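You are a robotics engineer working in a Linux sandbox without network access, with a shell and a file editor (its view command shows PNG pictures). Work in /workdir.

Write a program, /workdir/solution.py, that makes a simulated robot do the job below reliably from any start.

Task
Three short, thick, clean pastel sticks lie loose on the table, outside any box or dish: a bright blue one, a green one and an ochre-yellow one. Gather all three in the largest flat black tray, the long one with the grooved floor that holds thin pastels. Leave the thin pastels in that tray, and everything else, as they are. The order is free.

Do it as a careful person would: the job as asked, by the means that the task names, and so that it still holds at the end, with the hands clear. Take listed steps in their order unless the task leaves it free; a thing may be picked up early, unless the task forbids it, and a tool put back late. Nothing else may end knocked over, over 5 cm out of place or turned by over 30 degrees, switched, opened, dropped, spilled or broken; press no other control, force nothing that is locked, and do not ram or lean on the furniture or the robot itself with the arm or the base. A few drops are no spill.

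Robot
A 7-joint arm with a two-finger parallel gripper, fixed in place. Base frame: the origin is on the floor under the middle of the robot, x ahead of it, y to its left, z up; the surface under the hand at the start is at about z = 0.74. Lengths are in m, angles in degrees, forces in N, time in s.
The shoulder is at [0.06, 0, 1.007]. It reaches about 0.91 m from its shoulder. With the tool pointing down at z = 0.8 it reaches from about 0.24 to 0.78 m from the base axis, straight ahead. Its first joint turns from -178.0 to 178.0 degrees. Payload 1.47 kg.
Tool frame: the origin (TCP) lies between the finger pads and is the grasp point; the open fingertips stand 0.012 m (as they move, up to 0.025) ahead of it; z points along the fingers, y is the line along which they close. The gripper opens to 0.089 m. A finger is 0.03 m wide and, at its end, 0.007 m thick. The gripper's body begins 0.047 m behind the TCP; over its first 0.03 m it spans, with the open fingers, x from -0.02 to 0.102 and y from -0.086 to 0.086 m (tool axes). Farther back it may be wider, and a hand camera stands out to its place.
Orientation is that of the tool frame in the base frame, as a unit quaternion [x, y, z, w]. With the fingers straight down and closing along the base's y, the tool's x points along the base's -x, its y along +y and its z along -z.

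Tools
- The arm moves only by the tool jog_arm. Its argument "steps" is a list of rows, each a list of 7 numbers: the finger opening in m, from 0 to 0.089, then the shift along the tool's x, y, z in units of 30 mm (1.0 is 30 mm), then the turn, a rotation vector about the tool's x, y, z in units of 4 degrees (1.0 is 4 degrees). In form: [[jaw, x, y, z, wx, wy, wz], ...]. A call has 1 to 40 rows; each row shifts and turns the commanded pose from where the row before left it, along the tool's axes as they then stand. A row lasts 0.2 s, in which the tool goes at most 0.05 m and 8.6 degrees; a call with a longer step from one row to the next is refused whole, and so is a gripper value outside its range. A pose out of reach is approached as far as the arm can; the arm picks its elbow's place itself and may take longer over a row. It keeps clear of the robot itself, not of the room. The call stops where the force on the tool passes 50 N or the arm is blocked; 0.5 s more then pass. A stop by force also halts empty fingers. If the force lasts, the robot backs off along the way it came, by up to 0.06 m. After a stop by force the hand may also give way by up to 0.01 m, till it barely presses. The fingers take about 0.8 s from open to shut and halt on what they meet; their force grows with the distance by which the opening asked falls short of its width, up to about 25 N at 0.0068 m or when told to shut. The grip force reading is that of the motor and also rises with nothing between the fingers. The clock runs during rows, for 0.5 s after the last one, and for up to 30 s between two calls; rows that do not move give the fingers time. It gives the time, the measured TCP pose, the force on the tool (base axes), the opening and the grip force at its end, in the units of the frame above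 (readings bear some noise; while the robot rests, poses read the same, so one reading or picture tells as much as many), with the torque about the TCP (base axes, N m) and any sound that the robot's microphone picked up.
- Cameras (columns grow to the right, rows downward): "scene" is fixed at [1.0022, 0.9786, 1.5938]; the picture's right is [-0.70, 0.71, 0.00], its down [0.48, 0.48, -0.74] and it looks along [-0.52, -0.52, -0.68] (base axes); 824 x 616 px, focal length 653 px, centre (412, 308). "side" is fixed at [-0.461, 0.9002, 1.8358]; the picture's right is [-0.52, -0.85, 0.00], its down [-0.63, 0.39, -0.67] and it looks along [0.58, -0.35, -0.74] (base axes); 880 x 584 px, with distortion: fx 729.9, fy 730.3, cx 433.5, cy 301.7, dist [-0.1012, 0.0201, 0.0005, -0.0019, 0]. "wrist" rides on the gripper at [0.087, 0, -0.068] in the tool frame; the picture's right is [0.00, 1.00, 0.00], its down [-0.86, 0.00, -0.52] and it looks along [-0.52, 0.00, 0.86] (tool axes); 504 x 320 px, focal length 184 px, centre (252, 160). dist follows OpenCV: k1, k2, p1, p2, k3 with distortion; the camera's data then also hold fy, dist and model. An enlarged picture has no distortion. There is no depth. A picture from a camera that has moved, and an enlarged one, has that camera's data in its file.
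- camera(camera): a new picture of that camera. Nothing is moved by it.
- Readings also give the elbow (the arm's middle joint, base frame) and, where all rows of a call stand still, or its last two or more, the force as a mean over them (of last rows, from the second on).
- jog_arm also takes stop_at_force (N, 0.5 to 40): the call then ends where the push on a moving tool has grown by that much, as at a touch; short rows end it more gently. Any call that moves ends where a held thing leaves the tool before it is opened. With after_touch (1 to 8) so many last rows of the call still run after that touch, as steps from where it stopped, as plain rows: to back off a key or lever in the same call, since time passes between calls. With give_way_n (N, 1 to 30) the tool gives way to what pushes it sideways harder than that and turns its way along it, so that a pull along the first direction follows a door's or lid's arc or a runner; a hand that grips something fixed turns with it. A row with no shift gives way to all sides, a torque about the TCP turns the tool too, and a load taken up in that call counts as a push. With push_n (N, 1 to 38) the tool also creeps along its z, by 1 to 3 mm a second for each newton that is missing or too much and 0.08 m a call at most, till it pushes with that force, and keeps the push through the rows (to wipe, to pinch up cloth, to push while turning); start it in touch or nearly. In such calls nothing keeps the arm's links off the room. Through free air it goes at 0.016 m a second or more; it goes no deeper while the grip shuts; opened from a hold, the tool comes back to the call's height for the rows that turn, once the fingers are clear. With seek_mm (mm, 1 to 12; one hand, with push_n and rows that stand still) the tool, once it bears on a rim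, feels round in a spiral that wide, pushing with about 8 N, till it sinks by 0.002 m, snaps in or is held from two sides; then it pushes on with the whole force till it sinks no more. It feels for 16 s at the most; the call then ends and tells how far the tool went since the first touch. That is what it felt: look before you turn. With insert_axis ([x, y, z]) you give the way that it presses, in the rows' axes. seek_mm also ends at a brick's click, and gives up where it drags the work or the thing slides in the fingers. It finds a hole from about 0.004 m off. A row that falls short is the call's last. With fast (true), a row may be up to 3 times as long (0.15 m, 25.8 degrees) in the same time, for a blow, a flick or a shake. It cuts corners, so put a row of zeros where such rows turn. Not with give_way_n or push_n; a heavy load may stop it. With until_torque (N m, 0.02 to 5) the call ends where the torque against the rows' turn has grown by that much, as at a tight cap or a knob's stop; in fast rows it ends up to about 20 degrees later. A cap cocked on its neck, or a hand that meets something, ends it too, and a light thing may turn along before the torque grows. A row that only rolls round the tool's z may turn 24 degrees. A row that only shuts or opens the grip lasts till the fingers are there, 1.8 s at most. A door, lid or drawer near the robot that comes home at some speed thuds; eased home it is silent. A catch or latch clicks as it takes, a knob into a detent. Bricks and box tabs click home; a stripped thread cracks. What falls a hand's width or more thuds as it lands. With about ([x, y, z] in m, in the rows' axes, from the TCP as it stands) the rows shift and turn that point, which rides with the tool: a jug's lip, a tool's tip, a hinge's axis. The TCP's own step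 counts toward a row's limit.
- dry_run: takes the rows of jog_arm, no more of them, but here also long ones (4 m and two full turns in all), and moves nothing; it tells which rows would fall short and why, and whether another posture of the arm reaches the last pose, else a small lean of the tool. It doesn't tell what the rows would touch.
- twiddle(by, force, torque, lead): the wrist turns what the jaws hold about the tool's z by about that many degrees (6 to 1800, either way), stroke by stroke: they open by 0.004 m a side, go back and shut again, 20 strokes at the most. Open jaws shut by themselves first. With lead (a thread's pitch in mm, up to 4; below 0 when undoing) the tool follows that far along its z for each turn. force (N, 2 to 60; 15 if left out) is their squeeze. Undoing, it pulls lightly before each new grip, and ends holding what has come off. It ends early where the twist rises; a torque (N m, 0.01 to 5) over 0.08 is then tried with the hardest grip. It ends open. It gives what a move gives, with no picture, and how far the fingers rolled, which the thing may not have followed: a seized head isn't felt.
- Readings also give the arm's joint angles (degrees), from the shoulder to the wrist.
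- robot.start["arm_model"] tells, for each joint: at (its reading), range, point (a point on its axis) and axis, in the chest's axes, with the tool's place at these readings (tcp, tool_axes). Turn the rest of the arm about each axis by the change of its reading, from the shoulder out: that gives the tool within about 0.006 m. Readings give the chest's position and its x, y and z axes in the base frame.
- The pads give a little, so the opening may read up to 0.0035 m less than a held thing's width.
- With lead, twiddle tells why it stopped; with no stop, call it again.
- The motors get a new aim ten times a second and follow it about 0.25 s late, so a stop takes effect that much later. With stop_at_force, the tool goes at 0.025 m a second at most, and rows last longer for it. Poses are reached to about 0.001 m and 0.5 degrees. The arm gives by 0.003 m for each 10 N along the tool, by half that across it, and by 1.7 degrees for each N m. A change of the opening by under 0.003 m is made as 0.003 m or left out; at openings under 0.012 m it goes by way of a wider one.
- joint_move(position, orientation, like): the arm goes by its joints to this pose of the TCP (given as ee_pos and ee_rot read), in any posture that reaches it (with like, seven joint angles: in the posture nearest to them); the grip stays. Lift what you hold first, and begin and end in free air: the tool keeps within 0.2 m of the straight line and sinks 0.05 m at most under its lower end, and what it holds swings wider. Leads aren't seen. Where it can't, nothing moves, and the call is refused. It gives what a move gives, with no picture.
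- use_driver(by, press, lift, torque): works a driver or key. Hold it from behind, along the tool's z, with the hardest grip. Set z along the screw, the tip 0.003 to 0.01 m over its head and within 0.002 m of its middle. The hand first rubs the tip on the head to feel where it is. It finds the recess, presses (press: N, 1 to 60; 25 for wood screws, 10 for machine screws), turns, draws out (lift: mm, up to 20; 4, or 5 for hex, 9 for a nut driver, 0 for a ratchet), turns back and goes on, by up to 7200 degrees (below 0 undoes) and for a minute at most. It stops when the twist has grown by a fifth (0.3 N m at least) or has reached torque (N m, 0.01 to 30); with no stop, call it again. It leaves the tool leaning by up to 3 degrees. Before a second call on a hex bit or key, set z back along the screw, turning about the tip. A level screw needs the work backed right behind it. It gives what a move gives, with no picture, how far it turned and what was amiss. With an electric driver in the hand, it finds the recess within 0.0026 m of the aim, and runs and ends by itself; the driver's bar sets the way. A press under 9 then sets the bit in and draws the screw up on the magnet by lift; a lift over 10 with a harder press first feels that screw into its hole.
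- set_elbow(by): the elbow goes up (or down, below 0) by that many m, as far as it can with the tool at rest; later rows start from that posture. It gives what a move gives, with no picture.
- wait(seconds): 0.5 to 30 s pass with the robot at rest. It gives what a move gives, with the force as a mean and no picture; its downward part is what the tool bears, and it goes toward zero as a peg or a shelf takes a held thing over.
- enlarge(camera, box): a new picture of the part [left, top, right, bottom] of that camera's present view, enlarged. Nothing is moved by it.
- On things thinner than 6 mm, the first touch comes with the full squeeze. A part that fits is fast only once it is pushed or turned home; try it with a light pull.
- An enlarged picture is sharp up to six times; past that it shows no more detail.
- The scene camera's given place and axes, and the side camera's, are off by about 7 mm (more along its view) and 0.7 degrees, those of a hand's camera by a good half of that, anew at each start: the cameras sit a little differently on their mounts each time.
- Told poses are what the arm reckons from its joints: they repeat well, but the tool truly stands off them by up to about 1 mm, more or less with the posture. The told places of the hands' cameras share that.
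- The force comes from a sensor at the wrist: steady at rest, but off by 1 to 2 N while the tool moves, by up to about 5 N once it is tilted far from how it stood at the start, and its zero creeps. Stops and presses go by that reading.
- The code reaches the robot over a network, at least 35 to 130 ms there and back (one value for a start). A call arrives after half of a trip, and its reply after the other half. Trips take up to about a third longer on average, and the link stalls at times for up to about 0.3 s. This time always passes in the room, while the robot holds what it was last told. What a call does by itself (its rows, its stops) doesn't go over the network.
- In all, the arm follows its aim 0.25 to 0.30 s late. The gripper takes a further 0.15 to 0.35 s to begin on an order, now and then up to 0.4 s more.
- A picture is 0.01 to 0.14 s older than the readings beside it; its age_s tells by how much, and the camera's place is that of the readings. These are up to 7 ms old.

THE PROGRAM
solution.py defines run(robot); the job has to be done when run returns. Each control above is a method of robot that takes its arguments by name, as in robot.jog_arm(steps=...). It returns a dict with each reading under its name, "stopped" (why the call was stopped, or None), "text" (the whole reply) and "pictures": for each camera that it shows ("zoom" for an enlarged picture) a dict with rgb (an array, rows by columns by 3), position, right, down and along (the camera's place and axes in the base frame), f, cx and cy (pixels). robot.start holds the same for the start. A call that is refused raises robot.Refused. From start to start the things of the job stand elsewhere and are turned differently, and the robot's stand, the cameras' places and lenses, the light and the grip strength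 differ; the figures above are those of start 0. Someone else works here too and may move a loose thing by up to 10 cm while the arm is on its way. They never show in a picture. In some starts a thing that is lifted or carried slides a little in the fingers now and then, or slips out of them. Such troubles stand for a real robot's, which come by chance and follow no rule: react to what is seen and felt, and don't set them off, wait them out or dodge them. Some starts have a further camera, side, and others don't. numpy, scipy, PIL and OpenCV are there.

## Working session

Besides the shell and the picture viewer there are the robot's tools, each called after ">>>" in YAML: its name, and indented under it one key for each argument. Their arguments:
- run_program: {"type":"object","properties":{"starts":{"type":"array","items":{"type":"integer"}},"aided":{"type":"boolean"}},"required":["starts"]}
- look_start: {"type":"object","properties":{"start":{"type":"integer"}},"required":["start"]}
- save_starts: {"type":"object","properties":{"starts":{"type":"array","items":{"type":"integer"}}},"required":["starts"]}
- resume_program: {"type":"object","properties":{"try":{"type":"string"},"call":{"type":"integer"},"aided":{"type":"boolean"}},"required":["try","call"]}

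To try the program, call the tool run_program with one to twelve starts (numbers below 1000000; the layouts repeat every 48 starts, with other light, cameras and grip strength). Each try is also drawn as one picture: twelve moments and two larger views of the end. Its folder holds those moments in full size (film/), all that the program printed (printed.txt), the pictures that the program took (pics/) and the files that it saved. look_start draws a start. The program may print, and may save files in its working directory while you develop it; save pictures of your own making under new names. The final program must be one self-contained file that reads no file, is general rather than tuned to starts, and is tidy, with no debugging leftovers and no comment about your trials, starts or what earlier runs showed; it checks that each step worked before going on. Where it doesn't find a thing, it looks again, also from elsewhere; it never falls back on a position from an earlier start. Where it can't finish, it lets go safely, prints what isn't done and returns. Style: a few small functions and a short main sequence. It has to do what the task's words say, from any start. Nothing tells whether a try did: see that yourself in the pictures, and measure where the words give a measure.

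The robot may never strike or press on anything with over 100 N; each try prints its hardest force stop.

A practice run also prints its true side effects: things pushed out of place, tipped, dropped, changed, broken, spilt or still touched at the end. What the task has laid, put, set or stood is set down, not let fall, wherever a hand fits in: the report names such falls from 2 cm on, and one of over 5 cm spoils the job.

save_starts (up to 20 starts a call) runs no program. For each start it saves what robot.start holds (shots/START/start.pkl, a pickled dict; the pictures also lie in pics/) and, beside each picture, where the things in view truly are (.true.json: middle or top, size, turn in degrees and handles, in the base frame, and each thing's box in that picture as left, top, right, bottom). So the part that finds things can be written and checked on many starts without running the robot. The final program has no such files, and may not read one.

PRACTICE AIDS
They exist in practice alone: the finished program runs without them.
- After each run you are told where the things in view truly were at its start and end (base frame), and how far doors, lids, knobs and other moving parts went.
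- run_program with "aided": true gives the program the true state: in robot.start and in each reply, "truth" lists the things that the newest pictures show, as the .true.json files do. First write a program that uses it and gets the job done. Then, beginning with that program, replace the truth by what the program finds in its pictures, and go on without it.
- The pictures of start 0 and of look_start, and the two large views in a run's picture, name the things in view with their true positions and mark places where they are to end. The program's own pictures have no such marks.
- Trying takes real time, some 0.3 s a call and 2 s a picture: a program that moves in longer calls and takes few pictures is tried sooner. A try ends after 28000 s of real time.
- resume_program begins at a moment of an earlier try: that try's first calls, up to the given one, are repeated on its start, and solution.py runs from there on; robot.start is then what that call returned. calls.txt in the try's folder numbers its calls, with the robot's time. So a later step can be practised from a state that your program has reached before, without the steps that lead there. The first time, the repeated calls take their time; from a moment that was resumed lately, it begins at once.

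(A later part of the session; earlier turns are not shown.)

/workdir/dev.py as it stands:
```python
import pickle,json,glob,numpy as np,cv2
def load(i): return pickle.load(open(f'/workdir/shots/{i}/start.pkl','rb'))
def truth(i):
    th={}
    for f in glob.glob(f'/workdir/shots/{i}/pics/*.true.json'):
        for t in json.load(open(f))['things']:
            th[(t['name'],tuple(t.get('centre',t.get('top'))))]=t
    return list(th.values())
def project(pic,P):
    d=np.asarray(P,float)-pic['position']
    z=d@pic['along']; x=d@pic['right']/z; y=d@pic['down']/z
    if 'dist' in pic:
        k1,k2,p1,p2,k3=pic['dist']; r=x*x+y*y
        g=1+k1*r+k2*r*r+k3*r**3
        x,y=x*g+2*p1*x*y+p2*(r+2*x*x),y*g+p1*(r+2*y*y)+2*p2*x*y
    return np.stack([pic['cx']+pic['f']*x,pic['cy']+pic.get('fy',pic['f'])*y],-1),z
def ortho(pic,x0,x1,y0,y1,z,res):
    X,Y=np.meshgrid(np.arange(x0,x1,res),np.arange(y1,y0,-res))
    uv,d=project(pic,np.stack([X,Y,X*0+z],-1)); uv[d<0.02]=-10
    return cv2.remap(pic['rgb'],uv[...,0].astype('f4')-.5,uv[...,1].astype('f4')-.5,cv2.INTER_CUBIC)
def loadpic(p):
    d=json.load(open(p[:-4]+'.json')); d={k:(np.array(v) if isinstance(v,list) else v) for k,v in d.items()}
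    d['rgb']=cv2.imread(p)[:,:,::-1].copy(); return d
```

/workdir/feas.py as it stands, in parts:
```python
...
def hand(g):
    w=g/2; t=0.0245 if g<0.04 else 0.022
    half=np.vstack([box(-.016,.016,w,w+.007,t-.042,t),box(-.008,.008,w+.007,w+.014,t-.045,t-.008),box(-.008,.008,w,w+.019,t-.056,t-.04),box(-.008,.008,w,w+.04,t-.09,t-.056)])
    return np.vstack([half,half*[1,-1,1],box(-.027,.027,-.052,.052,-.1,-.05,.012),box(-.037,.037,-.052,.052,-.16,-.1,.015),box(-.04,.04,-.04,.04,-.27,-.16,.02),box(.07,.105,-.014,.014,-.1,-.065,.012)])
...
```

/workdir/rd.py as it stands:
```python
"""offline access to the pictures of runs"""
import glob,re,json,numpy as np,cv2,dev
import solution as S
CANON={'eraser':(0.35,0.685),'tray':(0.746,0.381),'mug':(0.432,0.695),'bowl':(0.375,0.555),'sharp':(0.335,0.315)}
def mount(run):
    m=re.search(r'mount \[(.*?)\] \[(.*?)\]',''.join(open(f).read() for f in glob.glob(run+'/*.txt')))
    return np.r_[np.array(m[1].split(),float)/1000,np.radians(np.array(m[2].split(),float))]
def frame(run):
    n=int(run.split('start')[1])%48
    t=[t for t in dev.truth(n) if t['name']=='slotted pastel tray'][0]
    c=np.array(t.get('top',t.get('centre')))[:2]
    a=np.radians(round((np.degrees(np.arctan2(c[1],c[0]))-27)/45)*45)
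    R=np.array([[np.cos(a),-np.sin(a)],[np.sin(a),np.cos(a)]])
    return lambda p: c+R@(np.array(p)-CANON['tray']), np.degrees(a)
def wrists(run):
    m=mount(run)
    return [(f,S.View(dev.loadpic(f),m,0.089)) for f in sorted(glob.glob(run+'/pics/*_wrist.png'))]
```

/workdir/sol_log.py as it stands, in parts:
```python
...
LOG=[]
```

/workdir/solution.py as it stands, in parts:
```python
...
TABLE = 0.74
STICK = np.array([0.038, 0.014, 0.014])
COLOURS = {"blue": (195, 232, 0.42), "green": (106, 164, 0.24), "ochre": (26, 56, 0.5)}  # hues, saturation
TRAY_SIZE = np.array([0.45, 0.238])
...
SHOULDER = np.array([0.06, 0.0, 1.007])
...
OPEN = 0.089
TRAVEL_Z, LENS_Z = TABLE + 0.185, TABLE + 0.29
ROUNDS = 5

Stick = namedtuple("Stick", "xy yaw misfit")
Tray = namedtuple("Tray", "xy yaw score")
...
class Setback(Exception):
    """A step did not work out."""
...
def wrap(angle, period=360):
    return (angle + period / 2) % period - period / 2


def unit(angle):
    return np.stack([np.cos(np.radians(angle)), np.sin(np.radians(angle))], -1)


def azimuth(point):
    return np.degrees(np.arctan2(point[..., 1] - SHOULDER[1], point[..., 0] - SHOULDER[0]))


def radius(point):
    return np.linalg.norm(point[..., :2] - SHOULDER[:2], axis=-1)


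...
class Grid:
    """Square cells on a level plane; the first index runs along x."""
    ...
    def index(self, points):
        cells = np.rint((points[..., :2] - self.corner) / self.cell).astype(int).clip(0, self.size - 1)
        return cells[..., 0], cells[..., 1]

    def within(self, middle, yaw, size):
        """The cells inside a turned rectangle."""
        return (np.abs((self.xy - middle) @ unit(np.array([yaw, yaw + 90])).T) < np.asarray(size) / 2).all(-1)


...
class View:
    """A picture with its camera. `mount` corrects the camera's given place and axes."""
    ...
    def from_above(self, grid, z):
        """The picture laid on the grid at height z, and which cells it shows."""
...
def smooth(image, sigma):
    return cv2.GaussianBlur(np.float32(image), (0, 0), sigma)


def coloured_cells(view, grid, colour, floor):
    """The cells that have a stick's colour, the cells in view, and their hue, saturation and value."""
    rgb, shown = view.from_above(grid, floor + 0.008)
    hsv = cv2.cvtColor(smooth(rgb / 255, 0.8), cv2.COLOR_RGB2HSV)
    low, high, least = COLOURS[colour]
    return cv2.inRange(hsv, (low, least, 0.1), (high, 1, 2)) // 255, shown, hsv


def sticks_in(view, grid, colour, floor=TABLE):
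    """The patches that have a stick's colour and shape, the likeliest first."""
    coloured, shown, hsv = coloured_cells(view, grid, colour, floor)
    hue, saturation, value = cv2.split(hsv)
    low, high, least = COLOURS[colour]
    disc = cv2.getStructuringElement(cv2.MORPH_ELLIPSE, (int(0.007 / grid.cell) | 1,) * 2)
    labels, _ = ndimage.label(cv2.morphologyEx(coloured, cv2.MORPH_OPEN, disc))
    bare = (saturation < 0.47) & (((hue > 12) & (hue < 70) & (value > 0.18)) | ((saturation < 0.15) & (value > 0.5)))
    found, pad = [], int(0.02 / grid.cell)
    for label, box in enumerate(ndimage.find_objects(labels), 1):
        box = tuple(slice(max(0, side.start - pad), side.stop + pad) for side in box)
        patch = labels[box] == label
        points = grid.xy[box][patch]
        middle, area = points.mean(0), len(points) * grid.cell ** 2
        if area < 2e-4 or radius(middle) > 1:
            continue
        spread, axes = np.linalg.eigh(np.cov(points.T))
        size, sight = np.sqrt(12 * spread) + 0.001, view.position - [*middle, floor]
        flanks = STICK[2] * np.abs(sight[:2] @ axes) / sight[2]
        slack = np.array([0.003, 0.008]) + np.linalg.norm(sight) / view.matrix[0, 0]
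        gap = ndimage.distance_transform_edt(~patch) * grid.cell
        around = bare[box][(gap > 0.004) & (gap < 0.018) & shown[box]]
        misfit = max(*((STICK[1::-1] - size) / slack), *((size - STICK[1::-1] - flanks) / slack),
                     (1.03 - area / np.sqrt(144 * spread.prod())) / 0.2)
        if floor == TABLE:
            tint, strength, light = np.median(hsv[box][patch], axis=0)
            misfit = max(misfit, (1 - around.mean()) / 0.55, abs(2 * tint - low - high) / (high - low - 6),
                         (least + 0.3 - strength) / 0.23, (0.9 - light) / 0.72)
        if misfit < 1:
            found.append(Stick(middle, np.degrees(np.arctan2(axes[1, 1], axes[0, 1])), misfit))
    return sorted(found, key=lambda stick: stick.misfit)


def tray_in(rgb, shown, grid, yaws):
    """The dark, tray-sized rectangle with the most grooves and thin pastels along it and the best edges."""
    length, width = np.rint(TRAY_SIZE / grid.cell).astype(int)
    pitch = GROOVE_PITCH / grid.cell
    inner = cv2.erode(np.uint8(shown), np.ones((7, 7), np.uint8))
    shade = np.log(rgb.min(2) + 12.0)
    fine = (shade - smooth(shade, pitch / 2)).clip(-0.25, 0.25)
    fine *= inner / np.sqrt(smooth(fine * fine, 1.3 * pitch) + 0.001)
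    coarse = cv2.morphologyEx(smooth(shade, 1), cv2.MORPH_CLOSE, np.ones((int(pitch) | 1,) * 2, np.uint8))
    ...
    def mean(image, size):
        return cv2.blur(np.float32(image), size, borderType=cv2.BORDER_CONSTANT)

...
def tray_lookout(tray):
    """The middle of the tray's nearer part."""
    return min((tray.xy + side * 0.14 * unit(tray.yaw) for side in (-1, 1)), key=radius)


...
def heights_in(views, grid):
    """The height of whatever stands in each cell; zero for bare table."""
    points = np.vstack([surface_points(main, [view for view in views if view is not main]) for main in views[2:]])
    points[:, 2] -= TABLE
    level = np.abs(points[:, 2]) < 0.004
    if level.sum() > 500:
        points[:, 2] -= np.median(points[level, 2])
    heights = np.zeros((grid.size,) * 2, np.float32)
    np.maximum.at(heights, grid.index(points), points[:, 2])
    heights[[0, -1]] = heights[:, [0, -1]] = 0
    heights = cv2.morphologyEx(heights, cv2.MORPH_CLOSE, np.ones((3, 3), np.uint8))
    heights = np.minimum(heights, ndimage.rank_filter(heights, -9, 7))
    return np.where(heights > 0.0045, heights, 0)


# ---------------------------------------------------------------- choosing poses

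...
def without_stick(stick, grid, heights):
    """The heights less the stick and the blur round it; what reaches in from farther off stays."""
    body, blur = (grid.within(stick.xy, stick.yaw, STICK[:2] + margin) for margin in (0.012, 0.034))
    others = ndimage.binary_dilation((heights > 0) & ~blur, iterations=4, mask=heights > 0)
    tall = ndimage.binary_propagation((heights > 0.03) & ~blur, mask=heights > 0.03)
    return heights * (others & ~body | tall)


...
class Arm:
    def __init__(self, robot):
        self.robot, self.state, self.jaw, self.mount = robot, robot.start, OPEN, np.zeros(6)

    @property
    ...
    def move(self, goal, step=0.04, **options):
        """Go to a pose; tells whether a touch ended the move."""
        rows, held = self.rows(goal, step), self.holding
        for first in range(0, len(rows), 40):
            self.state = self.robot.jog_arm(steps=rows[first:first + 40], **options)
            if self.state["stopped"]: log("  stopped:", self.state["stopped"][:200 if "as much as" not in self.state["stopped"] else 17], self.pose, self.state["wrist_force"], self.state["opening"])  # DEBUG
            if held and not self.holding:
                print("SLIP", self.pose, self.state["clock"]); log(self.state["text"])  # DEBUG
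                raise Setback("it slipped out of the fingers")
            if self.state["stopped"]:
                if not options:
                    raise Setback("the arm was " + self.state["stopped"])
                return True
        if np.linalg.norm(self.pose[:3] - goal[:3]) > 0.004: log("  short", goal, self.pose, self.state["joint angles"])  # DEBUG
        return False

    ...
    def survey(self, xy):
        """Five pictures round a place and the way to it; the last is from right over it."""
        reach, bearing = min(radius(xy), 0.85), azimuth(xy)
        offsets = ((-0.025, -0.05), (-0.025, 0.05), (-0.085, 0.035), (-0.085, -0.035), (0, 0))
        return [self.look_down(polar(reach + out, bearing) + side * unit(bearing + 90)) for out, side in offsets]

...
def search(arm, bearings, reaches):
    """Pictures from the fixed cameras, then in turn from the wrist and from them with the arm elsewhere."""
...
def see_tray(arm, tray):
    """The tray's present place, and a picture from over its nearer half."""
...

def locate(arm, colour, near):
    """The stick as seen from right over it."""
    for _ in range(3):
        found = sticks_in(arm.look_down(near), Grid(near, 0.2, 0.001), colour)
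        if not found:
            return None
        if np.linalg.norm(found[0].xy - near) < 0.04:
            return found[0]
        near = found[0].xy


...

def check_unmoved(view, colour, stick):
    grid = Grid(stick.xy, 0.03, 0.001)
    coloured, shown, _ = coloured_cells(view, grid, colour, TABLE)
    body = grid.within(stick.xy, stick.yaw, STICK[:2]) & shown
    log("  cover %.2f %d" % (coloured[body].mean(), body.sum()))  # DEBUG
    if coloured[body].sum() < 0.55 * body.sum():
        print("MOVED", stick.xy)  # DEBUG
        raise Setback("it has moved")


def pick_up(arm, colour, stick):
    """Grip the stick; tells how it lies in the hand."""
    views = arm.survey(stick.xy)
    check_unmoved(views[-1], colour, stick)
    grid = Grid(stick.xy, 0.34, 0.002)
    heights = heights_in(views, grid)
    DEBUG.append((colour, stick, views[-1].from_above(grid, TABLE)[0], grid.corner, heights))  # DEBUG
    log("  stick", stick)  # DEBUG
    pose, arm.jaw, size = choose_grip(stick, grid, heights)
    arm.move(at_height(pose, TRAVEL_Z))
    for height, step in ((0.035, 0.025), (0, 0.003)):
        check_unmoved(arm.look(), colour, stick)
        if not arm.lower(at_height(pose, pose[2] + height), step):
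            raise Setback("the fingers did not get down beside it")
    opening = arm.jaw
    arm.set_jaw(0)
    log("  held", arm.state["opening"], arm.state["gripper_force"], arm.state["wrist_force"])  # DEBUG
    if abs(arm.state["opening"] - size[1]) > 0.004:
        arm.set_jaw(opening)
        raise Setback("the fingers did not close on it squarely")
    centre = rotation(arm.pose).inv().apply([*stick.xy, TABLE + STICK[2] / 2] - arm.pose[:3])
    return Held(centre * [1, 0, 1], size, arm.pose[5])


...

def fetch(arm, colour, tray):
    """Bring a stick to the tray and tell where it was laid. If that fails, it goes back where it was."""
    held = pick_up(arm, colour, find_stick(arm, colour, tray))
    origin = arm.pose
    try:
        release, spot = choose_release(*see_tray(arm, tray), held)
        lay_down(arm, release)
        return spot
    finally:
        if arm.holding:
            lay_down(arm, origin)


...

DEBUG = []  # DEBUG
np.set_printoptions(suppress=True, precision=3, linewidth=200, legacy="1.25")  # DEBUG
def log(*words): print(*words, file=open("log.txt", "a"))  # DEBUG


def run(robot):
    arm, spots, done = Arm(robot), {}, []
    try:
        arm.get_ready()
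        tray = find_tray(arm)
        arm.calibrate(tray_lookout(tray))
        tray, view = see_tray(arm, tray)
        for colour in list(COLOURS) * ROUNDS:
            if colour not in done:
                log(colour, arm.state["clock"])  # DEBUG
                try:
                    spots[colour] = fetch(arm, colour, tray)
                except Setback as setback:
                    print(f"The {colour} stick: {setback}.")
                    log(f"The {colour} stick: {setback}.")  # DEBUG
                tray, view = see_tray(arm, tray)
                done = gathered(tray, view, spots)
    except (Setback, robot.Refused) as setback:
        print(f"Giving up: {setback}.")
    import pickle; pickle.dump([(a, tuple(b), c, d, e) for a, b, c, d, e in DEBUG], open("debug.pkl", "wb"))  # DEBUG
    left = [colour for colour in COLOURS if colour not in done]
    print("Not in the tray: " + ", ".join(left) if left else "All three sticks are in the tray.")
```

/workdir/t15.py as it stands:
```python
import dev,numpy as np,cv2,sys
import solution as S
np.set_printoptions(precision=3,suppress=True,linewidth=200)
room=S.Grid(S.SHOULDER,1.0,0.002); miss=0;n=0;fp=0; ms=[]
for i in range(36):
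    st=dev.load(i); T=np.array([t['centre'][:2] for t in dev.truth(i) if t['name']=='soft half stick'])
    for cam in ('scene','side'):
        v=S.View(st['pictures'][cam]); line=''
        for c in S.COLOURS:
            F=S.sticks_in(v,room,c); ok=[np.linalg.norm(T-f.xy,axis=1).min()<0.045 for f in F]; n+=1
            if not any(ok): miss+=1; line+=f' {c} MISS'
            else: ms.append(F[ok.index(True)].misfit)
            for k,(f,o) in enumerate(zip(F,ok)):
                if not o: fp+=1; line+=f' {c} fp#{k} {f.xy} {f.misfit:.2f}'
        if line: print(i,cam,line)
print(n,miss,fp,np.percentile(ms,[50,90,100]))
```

View /workdir/view/a.png

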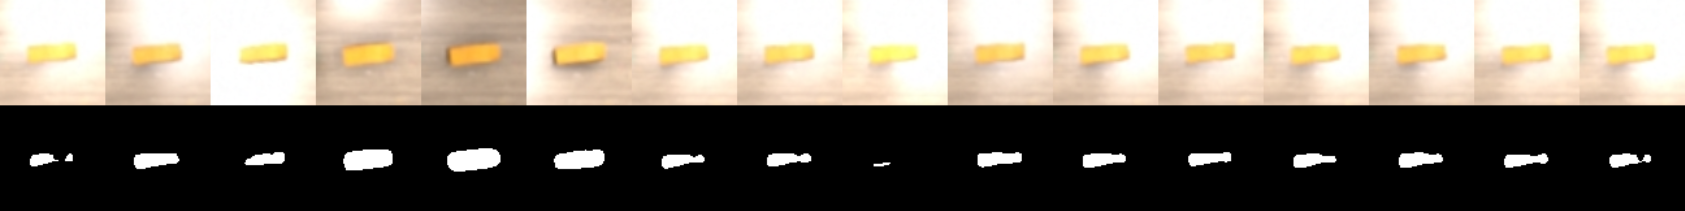

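```bash
cd /workdir && cp solution.py v3.py && python3 - <<'E'
s=open('solution.py').read()
a=s.index('def coloured_cells('); b=s.index('def tray_in(')
s=s[:a]+'''def coloured_cells(view, grid, colour, floor):
    """The cells where a stick's colour stands out, and how much; the cells in view; hue, saturation and value."""
    rgb, shown = view.from_above(grid, floor + 0.008)
    hsv = hue, saturation, value = cv2.split(cv2.cvtColor(smooth(rgb / 255, 0.8), cv2.COLOR_RGB2HSV))
    low, high, least = COLOURS[colour]
    strength = saturation * value / (value + 0.2) * ((hue > low - HUE_MARGIN) & (hue < high + HUE_MARGIN))
    window = np.ones((int(0.034 / grid.cell) | 1,) * 2, np.uint8)
    contrast = cv2.morphologyEx(strength, cv2.MORPH_TOPHAT, window)
    return contrast > np.maximum(cv2.dilate(contrast, window), least) / 2, contrast / least, shown, hsv


def sticks_in(view, grid, colour, floor=TABLE):
    """The patches that have a stick's colour and shape, the likeliest first."""
    coloured, contrast, shown, (hue, saturation, value) = coloured_cells(view, grid, colour, floor)
    low, high, _ = COLOURS[colour]
    disc = cv2.getStructuringElement(cv2.MORPH_ELLIPSE, (int(0.007 / grid.cell) | 1,) * 2)
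    labels, _ = ndimage.label(cv2.morphologyEx(np.uint8(coloured), cv2.MORPH_OPEN, disc))
    bare = (saturation < 0.47) & (((hue > 12) & (hue < 70) & (value > 0.18)) | ((saturation < 0.15) & (value > 0.5)))
    whole = ndimage.binary_erosion(shown, iterations=2)
    found, pad = [], int(0.02 / grid.cell)
    for label, box in enumerate(ndimage.find_objects(labels), 1):
        box = tuple(slice(max(0, side.start - pad), side.stop + pad) for side in box)
        patch = labels[box] == label
        points = grid.xy[box][patch]
        middle, area = points.mean(0), len(points) * grid.cell ** 2
        if area < 2e-4 or radius(middle) > 1 or not whole[box][patch].all():
            continue
        spread, axes = np.linalg.eigh(np.cov(points.T))
        size, sight = np.sqrt(12 * spread), view.position - [*middle, floor]
        flanks = STICK[2] * np.abs(sight[:2] @ axes) / sight[2]
        slack = np.array([0.003, 0.008]) + np.linalg.norm(sight) / view.matrix[0, 0]
        misfits = [*((STICK[1::-1] - size) / slack), *((size - STICK[1::-1] - flanks) / slack),
                   (1.03 - area / size.prod()) / 0.2, 1 / np.median(contrast[box][patch]) ** 2]
        if floor == TABLE:
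            gap = ndimage.distance_transform_edt(~patch) * grid.cell
            around = bare[box][(gap > 0.004) & (gap < 0.018) & shown[box]]
            misfits += [(1 - around.mean()) / 0.55, (0.9 - np.median(value[box][patch])) / 0.72,
                        abs(2 * np.median(hue[box][patch]) - low - high) / (high - low)]
        LOG.append((colour, middle, np.array(misfits), size * 1000, np.median(hue[box][patch])))  # DEBUG
        if max(misfits) < 1:
            found.append(Stick(middle, np.degrees(np.arctan2(axes[1, 1], axes[0, 1])), max(misfits)))
    return sorted(found, key=lambda stick: stick.misfit)


'''+s[b:]
import re
s=re.sub(r'COLOURS = .*\n','COLOURS = {"blue": (198, 230, 0.24), "green": (110, 158, 0.17), "ochre": (29, 55, 0.26)}  # hues, least contrast\nHUE_MARGIN = 8\n',s)
s=s.replace("coloured, shown, _ = coloured_cells(","coloured, _, shown, _ = coloured_cells(")
s=s.replace("DEBUG = []  # DEBUG","DEBUG, LOG = [], []  # DEBUG")
open('solution.py','w').write(s)
E
cat > t17.py <<'E'
import rd,dev,glob,numpy as np,cv2,sys, solution as S
from multiprocessing import Pool
cv2.setNumThreads(1)
np.set_printoptions(precision=2,suppress=True,linewidth=200)
def job(run):
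    R=[];out=[]
    n=int(run.split('start')[1])%48; F,a=rd.frame(run); tc=F(rd.CANON['tray'])
    T=np.array([t['centre'][:2] for t in dev.truth(n) if t['name']=='soft half stick'])
    for f,v in rd.wrists(run)[1:]:
        if v.position[2]<0.99: continue
        g=S.Grid(v.position,0.2,0.001); S.LOG.clear()
        for c in S.COLOURS: S.sticks_in(v,g,c)
        for c,m,mis,size,h in S.LOG:
            true=np.linalg.norm(T-m,axis=1).min()<0.008
            if true and np.linalg.norm(m-v.position[:2])<0.11 and mis[5]<3 and size[1]>20:
                R.append((c,[mis.max(),*mis,*size,h,1000*np.linalg.norm(T-m,axis=1).min()]))
                if mis.max()>0.9: out.append(f'{f[5:]} {c} {np.array(R[-1][1])}')
            if not true and mis.max()<1.05: out.append(f'FP {f[5:]} {c} {m} {mis} {size} {h:.0f} off {np.linalg.norm(m-v.position[:2]):.2f}')
    return R,out
with Pool(2) as p: res=p.map(job,sorted(glob.glob('runs/'+sys.argv[1]+'*')))
out=[o for r in res for o in r[1]]; print(len(out)); print('\n'.join(out[::max(1,len(out)//25)]))
for c in S.COLOURS:
    R=[x for r in res for cc,x in r[0] if cc==c]; print(c,len(R)); print(np.percentile(R,[0,50,100],axis=0))
E
python3 t15.py | tail -30; python3 t17.py '00[567]'
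```

```text
5 scene  ochre fp#1 [ 0.054 -0.2  ] 0.82
17 side  ochre MISS ochre fp#0 [0.711 0.36 ] 0.95 ochre fp#1 [0.716 0.394] 1.00
26 side  ochre fp#1 [ 0.39  -0.715] 0.92
216 1 4 [0.376 0.524 0.806]
5
006_start1/pics/163_wrist.png ochre [ 1.02 -0.14  0.02 -0.31 -0.21  0.03  1.02  0.   -0.13  0.3  14.67 37.8  45.96  0.84]
FP 006_start3/pics/031_wrist.png ochre [ 0.5  -0.21] [-0.01  0.68 -0.37 -1.5   0.03  0.68  0.48  0.57  0.66] [14.03 31.38] 33 off 0.17
FP 006_start5/pics/107_wrist.png ochre [0.17 0.24] [ 0.67  0.72 -0.93 -1.62  0.56  0.96  0.58  0.84  0.43] [10.75 30.86] 36 off 0.18
FP 007_start12/pics/075_wrist.png ochre [0.11 0.27] [ 0.38  0.74 -1.12 -1.57  0.67  0.67  0.57  0.86  0.69] [12.15 30.66] 33 off 0.19
007_start7/pics/154_wrist.png ochre [ 1.27  0.48  0.34 -0.53 -0.39  0.06  0.59  0.   -0.13  1.27 11.79 34.73 58.52  1.86]
blue 111
[[  0.2   -0.37   0.03  -1.01  -0.62  -0.03   0.2    0.    -0.11   0.    10.46  33.96 208.51   0.04]
 [  0.27   0.11   0.19  -0.43  -0.38   0.01   0.26   0.     0.01   0.08  13.47  36.14 215.11   1.03]
 [  0.77   0.77   0.42   0.06  -0.11   0.09   0.37   0.31   0.5    0.34  15.71  37.68 217.7    2.67]]
green 137
[[  0.21  -0.34  -0.01  -1.05  -0.77  -0.02   0.2    0.     0.06   0.    10.37  33.53 119.96   0.04]
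 [  0.39   0.19   0.24  -0.57  -0.4    0.02   0.23   0.     0.34   0.15  13.13  35.64 136.94   1.08]
 [  0.78   0.78   0.46  -0.07  -0.14   0.06   0.46   0.23   0.69   0.6   15.57  38.1  148.51   2.36]]
ochre 235
[[ 0.25 -0.56 -0.14 -0.95 -0.57 -0.03  0.23  0.   -0.13  0.   11.44 33.67 31.04  0.1 ]
 [ 0.42 -0.02  0.09 -0.41 -0.27  0.02  0.39  0.   -0.1   0.3  14.11 37.16 38.86  1.11]
 [ 1.27  0.56  0.45  0.17  0.02  0.27  1.02  0.39  0.61  1.27 16.57 39.33 58.52  3.68]]
```

```bash
cd /workdir && sed -i 's/"ochre": (29, 55, 0.26)/"ochre": (29, 63, 0.26)/' solution.py && python3 t15.py | tail; cat > t20.py <<'E'
import rd,dev,glob,numpy as np,cv2,sys, solution as S
np.set_printoptions(precision=2,suppress=True,linewidth=200)
for run in sorted(glob.glob('runs/'+sys.argv[1]+'*')):
    F,a=rd.frame(run); tc=F(rd.CANON['tray']); tray=S.Tray(tc,a,0); W=rd.wrists(run)
    for k in (9,-1):
        f,v=W[k]; g=S.Grid(tc,0.25,0.001); line=run[5:]+f' {k:2d}'
        for c in S.COLOURS:
            for s in S.sticks_in(v,g,c,S.TRAY_TOP):
                d=(s.xy-tc)@S.unit(np.array([a,a+90])).T
                if (np.abs(d)<S.TRAY_SIZE/2).all(): line+=f' | {c} {d+rd.CANON["tray"]} {s.misfit:.2f}'
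        print(line)
E
python3 t20.py 007
```

```text
5 scene  ochre fp#1 [ 0.054 -0.2  ] 0.82
17 side  ochre MISS ochre fp#0 [0.711 0.36 ] 0.96 ochre fp#1 [0.716 0.394] 1.00
26 side  ochre fp#1 [ 0.39  -0.715] 0.92
216 1 4 [0.401 0.547 0.806]
007_start1  9 | ochre [0.71 0.36] 0.89
007_start1 -1 | blue [0.56 0.37] 0.39 | green [0.6  0.36] 0.73 | ochre [0.61 0.29] 0.40 | ochre [0.71 0.36] 0.92
007_start10  9 | ochre [0.71 0.36] 0.76
007_start10 -1 | blue [0.55 0.37] 0.46 | green [0.6  0.37] 0.71 | ochre [0.65 0.3 ] 0.23 | ochre [0.71 0.36] 0.78
007_start11  9 | ochre [0.71 0.36] 0.92
007_start11 -1 | blue [0.6  0.36] 0.66 | green [0.56 0.37] 0.23 | ochre [0.65 0.3 ] 0.22 | ochre [0.71 0.36] 0.93
007_start12  9 | ochre [0.71 0.36] 0.71
007_start12 -1 | blue [0.56 0.37] 0.42 | green [0.6  0.37] 0.64 | ochre [0.66 0.3 ] 0.38 | ochre [0.71 0.36] 0.75
007_start13  9 | ochre [0.71 0.36] 0.87
007_start13 -1 | blue [0.55 0.37] 0.39 | green [0.6  0.36] 0.53 | ochre [0.66 0.3 ] 0.24 | ochre [0.71 0.36] 0.87
007_start14  9 | ochre [0.71 0.36] 0.72
007_start14 -1 | ochre [0.71 0.36] 0.69
007_start15  9 | ochre [0.71 0.36] 0.78
007_start15 -1 | blue [0.55 0.37] 0.47 | green [0.6  0.37] 0.58 | ochre [0.65 0.3 ] 0.82 | ochre [0.71 0.36] 0.87
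007_start6  9 | ochre [0.71 0.36] 0.86
007_start6 -1 | blue [0.56 0.37] 0.41 | green [0.61 0.36] 0.73 | ochre [0.66 0.3 ] 0.23 | ochre [0.71 0.36] 0.77
007_start7  9 | ochre [0.71 0.36] 0.66
007_start7 -1 | blue [0.56 0.36] 0.70 | green [0.6  0.38] 0.64 | ochre [0.66 0.3 ] 0.34 | ochre [0.71 0.36] 0.68
007_start9  9
007_start9 -1 | blue [0.55 0.37] 0.32 | green [0.6  0.36] 0.64 | ochre [0.66 0.3 ] 0.26 | ochre [0.71 0.36] 0.97
```

```bash
cd /workdir && grep -h -E "^  grip" runs/007_*/log.txt | awk '{print}' | sort -t' ' -k1 | awk '{c=$(NF-2); if (c>1.5) print}'; cat > t10.py <<'E'
import pickle,numpy as np,cv2,sys
import solution as S
row=[]
for r in sys.argv[1:]:
    for name,obj,rgb,corner,H in pickle.load(open(r+'/debug.pkl','rb')):
        if name=='tray': continue
        st=S.Stick(*obj); g=S.Grid(st.xy,0.34,0.002); H2=S.without_stick(st,g,H)
        c=slice(170-45,170+46)
        h=H2[c,c]; col=cv2.applyColorMap((np.clip(h/0.06,0,1)*255).astype('u1'),cv2.COLORMAP_TURBO)
        im=np.where(h[...,None]>0,0.7*col+0.3*rgb[c,c,::-1],rgb[c,c,::-1]).astype('u1')
        row.append(cv2.resize(im,None,fx=2.5,fy=2.5,interpolation=cv2.INTER_NEAREST))
while len(row)%6: row.append(row[0]*0)
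cv2.imwrite('view/a.png',np.vstack([np.hstack(row[i:i+6]) for i in range(0,len(row),6)]))
E
python3 t10.py runs/007_start{6,7,9,11,13,15}; python3 - <<'E'
import sys; sys.path.insert(0,'/workdir')
import dev,numpy as np,solution as S
st=dev.load(17); v=S.View(st['pictures']['side']); T=np.array([t['centre'][:2] for t in dev.truth(17) if t['name']=='soft half stick'])
S.sticks_in(v,S.Grid(S.SHOULDER,1.0,0.002),'ochre')
for c,m,mis,size,h in S.LOG:
    if np.linalg.norm(T-m,axis=1).min()<0.05: print(m,mis,size,h)
E
```

```text
  grip [  0.068   0.592   0.772 124.671  -8.     15.   ] 0.052 cost 4.5 gap 0.0188
  grip [  0.068   0.684   0.768 434.753   0.     15.   ] 0.052 cost 2.1 gap 0.0244
  grip [  0.072   0.835   0.77  104.716   0.     35.   ] 0.038 cost 1.8 gap 0.0128
  grip [  0.094   0.839   0.769 108.709   0.     40.   ] 0.052 cost 3.5 gap 0.0344
  grip [  0.847  -0.099   0.769 330.989   0.     25.   ] 0.052 cost 2.7 gap 0.0320
  grip [  0.882  -0.117   0.769 330.889   0.     35.   ] 0.052 cost 3.2 gap 0.0240
  grip [ 0.042  0.669  0.77  53.865  0.    25.   ] 0.038 cost 1.6 gap 0.0128
  grip [ 0.083  0.793  0.769 96.949  0.    25.   ] 0.052 cost 2.6 gap 0.0528
  grip [ 0.133  0.807  0.77  34.626  0.    50.   ] 0.038 cost 5.0 gap 0.0132
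  grip [ 0.15   0.755  0.773 81.354 -8.    20.   ] 0.026 cost 8.4 gap 0.0060
  grip [ 0.802 -0.056  0.77  59.705  0.    25.   ] 0.038 cost 1.8 gap 0.0615
[0.161 0.65 ] [-0.044 -0.843 -0.815 -1.116  0.299  1.003  0.     0.111  0.196] [14.256 47.141] 42.67036
```

View /workdir/view/a.png

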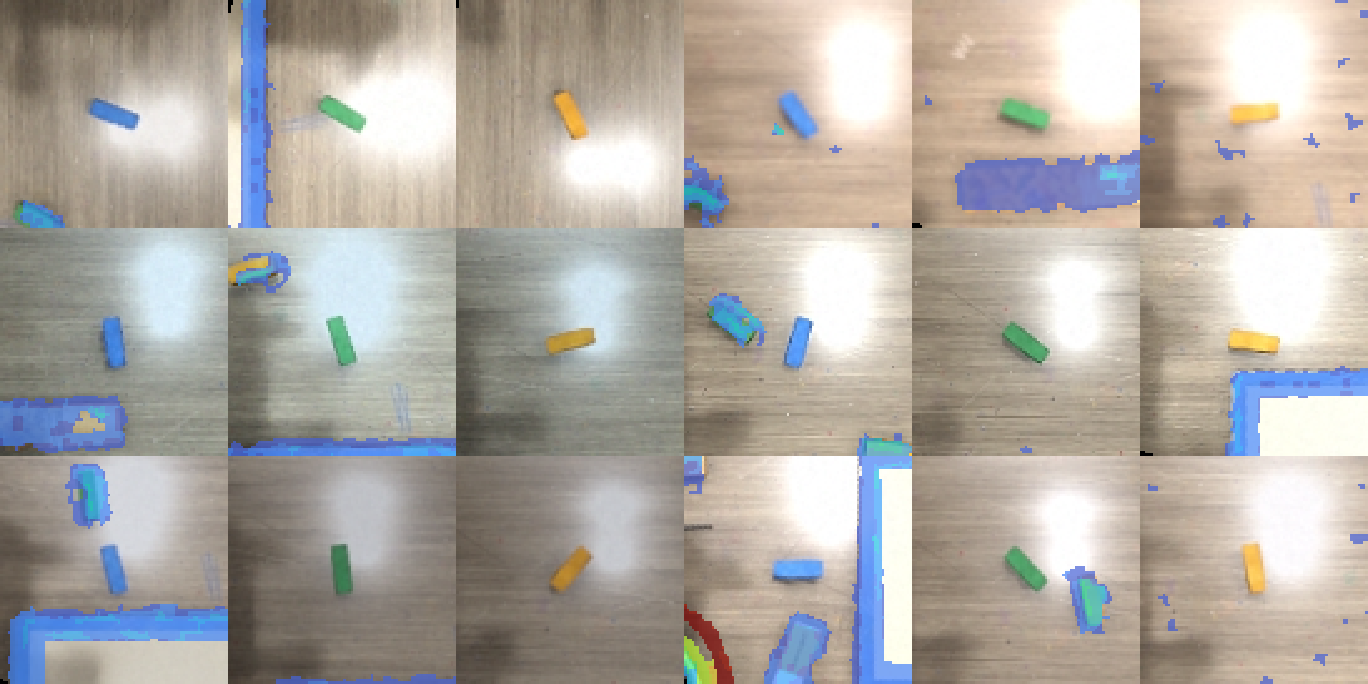

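```bash
cd /workdir && python3 - <<'E'
s=open('solution.py').read()
s=s.replace('(29, 63, 0.26)','(29, 63, 0.23)')
s=s.replace('''    heights = np.minimum(heights, ndimage.rank_filter(heights, -9, 7))
    return np.where(heights > 0.0045, heights, 0)
''','''    heights = np.minimum(heights, ndimage.rank_filter(heights, -9, 7))
    patches, _ = ndimage.label(heights > 0.0045, np.ones((3, 3)))
    speck = (np.bincount(patches.ravel())[patches] < 40) & (heights < 0.025)
    return np.where((patches > 0) & ~speck, heights, 0)
''')
a=s.index('def locate('); b=s.index('def check_unmoved(')
s=s[:a]+'''def table_stretch(arm, tray):
    """Bearings that lead from the tray across the side of the table where the cameras see sticks."""
    edge, room = azimuth(tray_lookout(tray)), Grid(SHOULDER, 1.0, 0.002)
    for view in search(arm, [edge], [0.55]):
        votes = sum((1 - stick.misfit) * np.sign(wrap(azimuth(stick.xy) - edge))
                    for colour in COLOURS for stick in sticks_in(view, room, colour)[:1])
        log("  votes", votes)  # DEBUG
        if abs(votes) > 0.3:
            return edge + np.sign(votes) * np.array([10, 30, 50, 70])
    raise Setback("no loose stick is in sight")


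def locate(arm, colour, near):
    """The stick as several pictures from round about it agree, and those pictures."""
    for _ in range(3):
        views, grid = arm.survey(near), Grid(near, 0.16, 0.001)
        seen = [stick for view in views for stick in sticks_in(view, grid, colour)[:1]]
        log("  seen", *[np.r_[1000 * (stick.xy - near), stick.yaw % 180, 10 * stick.misfit].round().astype(int) for stick in seen])  # DEBUG
        if not seen:
            break
        same = [stick for stick in seen if np.linalg.norm(stick.xy - seen[-1].xy) < 0.006]
        xy = np.median([stick.xy for stick in same], axis=0)
        if len(same) > 2 and np.linalg.norm(xy - near) < 0.04:
            yaw = same[0].yaw + np.median([wrap(stick.yaw - same[0].yaw, 180) for stick in same])
            return Stick(xy, yaw, 0), views
        near = xy


def find_stick(arm, colour, tray, stretch):
    room = Grid(SHOULDER, 1.0, 0.002)
    table = ((np.abs(wrap(azimuth(room.xy) - stretch.mean())) < 45) & (radius(room.xy) > 0.28)
             & ~room.within(tray.xy, tray.yaw, TRAY_SIZE))
    for view in search(arm, stretch, [0.52, 0.78]):
        for guess in sticks_in(view, room, colour)[:2]:
            log("  guess", guess)  # DEBUG
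            found = table[room.index(guess.xy)] and locate(arm, colour, guess.xy)
            if found:
                return found
    raise Setback("it was not found on the table")


'''+s[b:]
s=s.replace('''def pick_up(arm, colour, stick):
    """Grip the stick; tells how it lies in the hand."""
    views = arm.survey(stick.xy)
    check_unmoved(views[-1], colour, stick)
''','''def pick_up(arm, colour, stick, views):
    """Grip the stick; tells how it lies in the hand."""
''')
s=s.replace("def fetch(arm, colour, tray):","def fetch(arm, colour, tray, stretch):").replace("pick_up(arm, colour, find_stick(arm, colour, tray))","pick_up(arm, colour, *find_stick(arm, colour, tray, stretch))")
s=s.replace('''        tray, view = see_tray(arm, tray)
        for colour in list(COLOURS) * ROUNDS:
            if colour not in done:
''','''        tray, _ = see_tray(arm, tray)
        stretch = table_stretch(arm, tray)
        for colour in list(COLOURS) * ROUNDS:
            if colour not in done and arm.bumps < 2:
''').replace("fetch(arm, colour, tray)\n","fetch(arm, colour, tray, stretch)\n")
s=s.replace('''        self.robot, self.state, self.jaw, self.mount = robot, robot.start, OPEN, np.zeros(6)
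''','''        self.robot, self.state = robot, robot.start
        self.jaw, self.mount, self.bumps = OPEN, np.zeros(6), 0
''')
s=s.replace('''                if not options:
                    raise Setback("the arm was " + self.state["stopped"])
                return True
''','''                if options:
                    return True
                self.bumps += 1
                raise Setback("the arm was " + self.state["stopped"])
''')
s=s.replace("ROUNDS = 5","ROUNDS = 4")
open('solution.py','w').write(s)
E
python3 -c "import solution"; python3 t15.py | tail -12; python3 t17.py '00[567]' | head -12
```

```text
5 scene  ochre fp#1 [ 0.054 -0.2  ] 0.64 ochre fp#2 [0.174 0.112] 0.81
11 side  ochre fp#1 [ 0.144 -0.142] 0.95
13 scene  ochre fp#1 [ 0.147 -0.172] 0.97
17 side  ochre fp#1 [0.711 0.36 ] 0.96 ochre fp#2 [0.716 0.394] 1.00
25 side  ochre fp#1 [ 0.249 -0.384] 0.98
26 side  ochre fp#1 [ 0.39  -0.715] 0.92
27 side  ochre fp#1 [ 0.083 -0.224] 0.89
31 side  ochre fp#1 [ 0.015 -0.138] 0.98
34 side  ochre fp#1 [-0.111 -0.138] 0.92 ochre fp#2 [ 0.234 -0.138] 0.95 ochre fp#3 [-0.448 -0.135] 0.98
216 0 13 [0.383 0.547 0.806]
3
FP 006_start3/pics/031_wrist.png ochre [ 0.5  -0.21] [-0.01  0.68 -0.37 -1.5   0.03  0.53  0.48  0.57  0.74] [14.03 31.38] 33 off 0.17
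FP 006_start5/pics/107_wrist.png ochre [0.17 0.24] [ 0.67  0.72 -0.93 -1.62  0.56  0.75  0.58  0.84  0.57] [10.75 30.86] 36 off 0.18
FP 007_start12/pics/075_wrist.png ochre [0.11 0.27] [ 0.38  0.74 -1.12 -1.57  0.67  0.52  0.57  0.86  0.76] [12.15 30.66] 33 off 0.19
blue 111
[[  0.2   -0.37   0.03  -1.01  -0.62  -0.03   0.2    0.    -0.11   0.    10.46  33.96 208.51   0.04]
 [  0.27   0.11   0.19  -0.43  -0.38   0.01   0.26   0.     0.01   0.08  13.47  36.14 215.11   1.03]
 [  0.77   0.77   0.42   0.06  -0.11   0.09   0.37   0.31   0.5    0.34  15.71  37.68 217.7    2.67]]
green 137
[[  0.21  -0.34  -0.01  -1.05  -0.77  -0.02   0.2    0.     0.06   0.    10.37  33.53 119.96   0.04]
 [  0.39   0.19   0.24  -0.57  -0.4    0.02   0.23   0.     0.34   0.15  13.13  35.64 136.94   1.08]
 [  0.78   0.78   0.46  -0.07  -0.14   0.06   0.46   0.23   0.69   0.6   15.57  38.1  148.51   2.36]]
```

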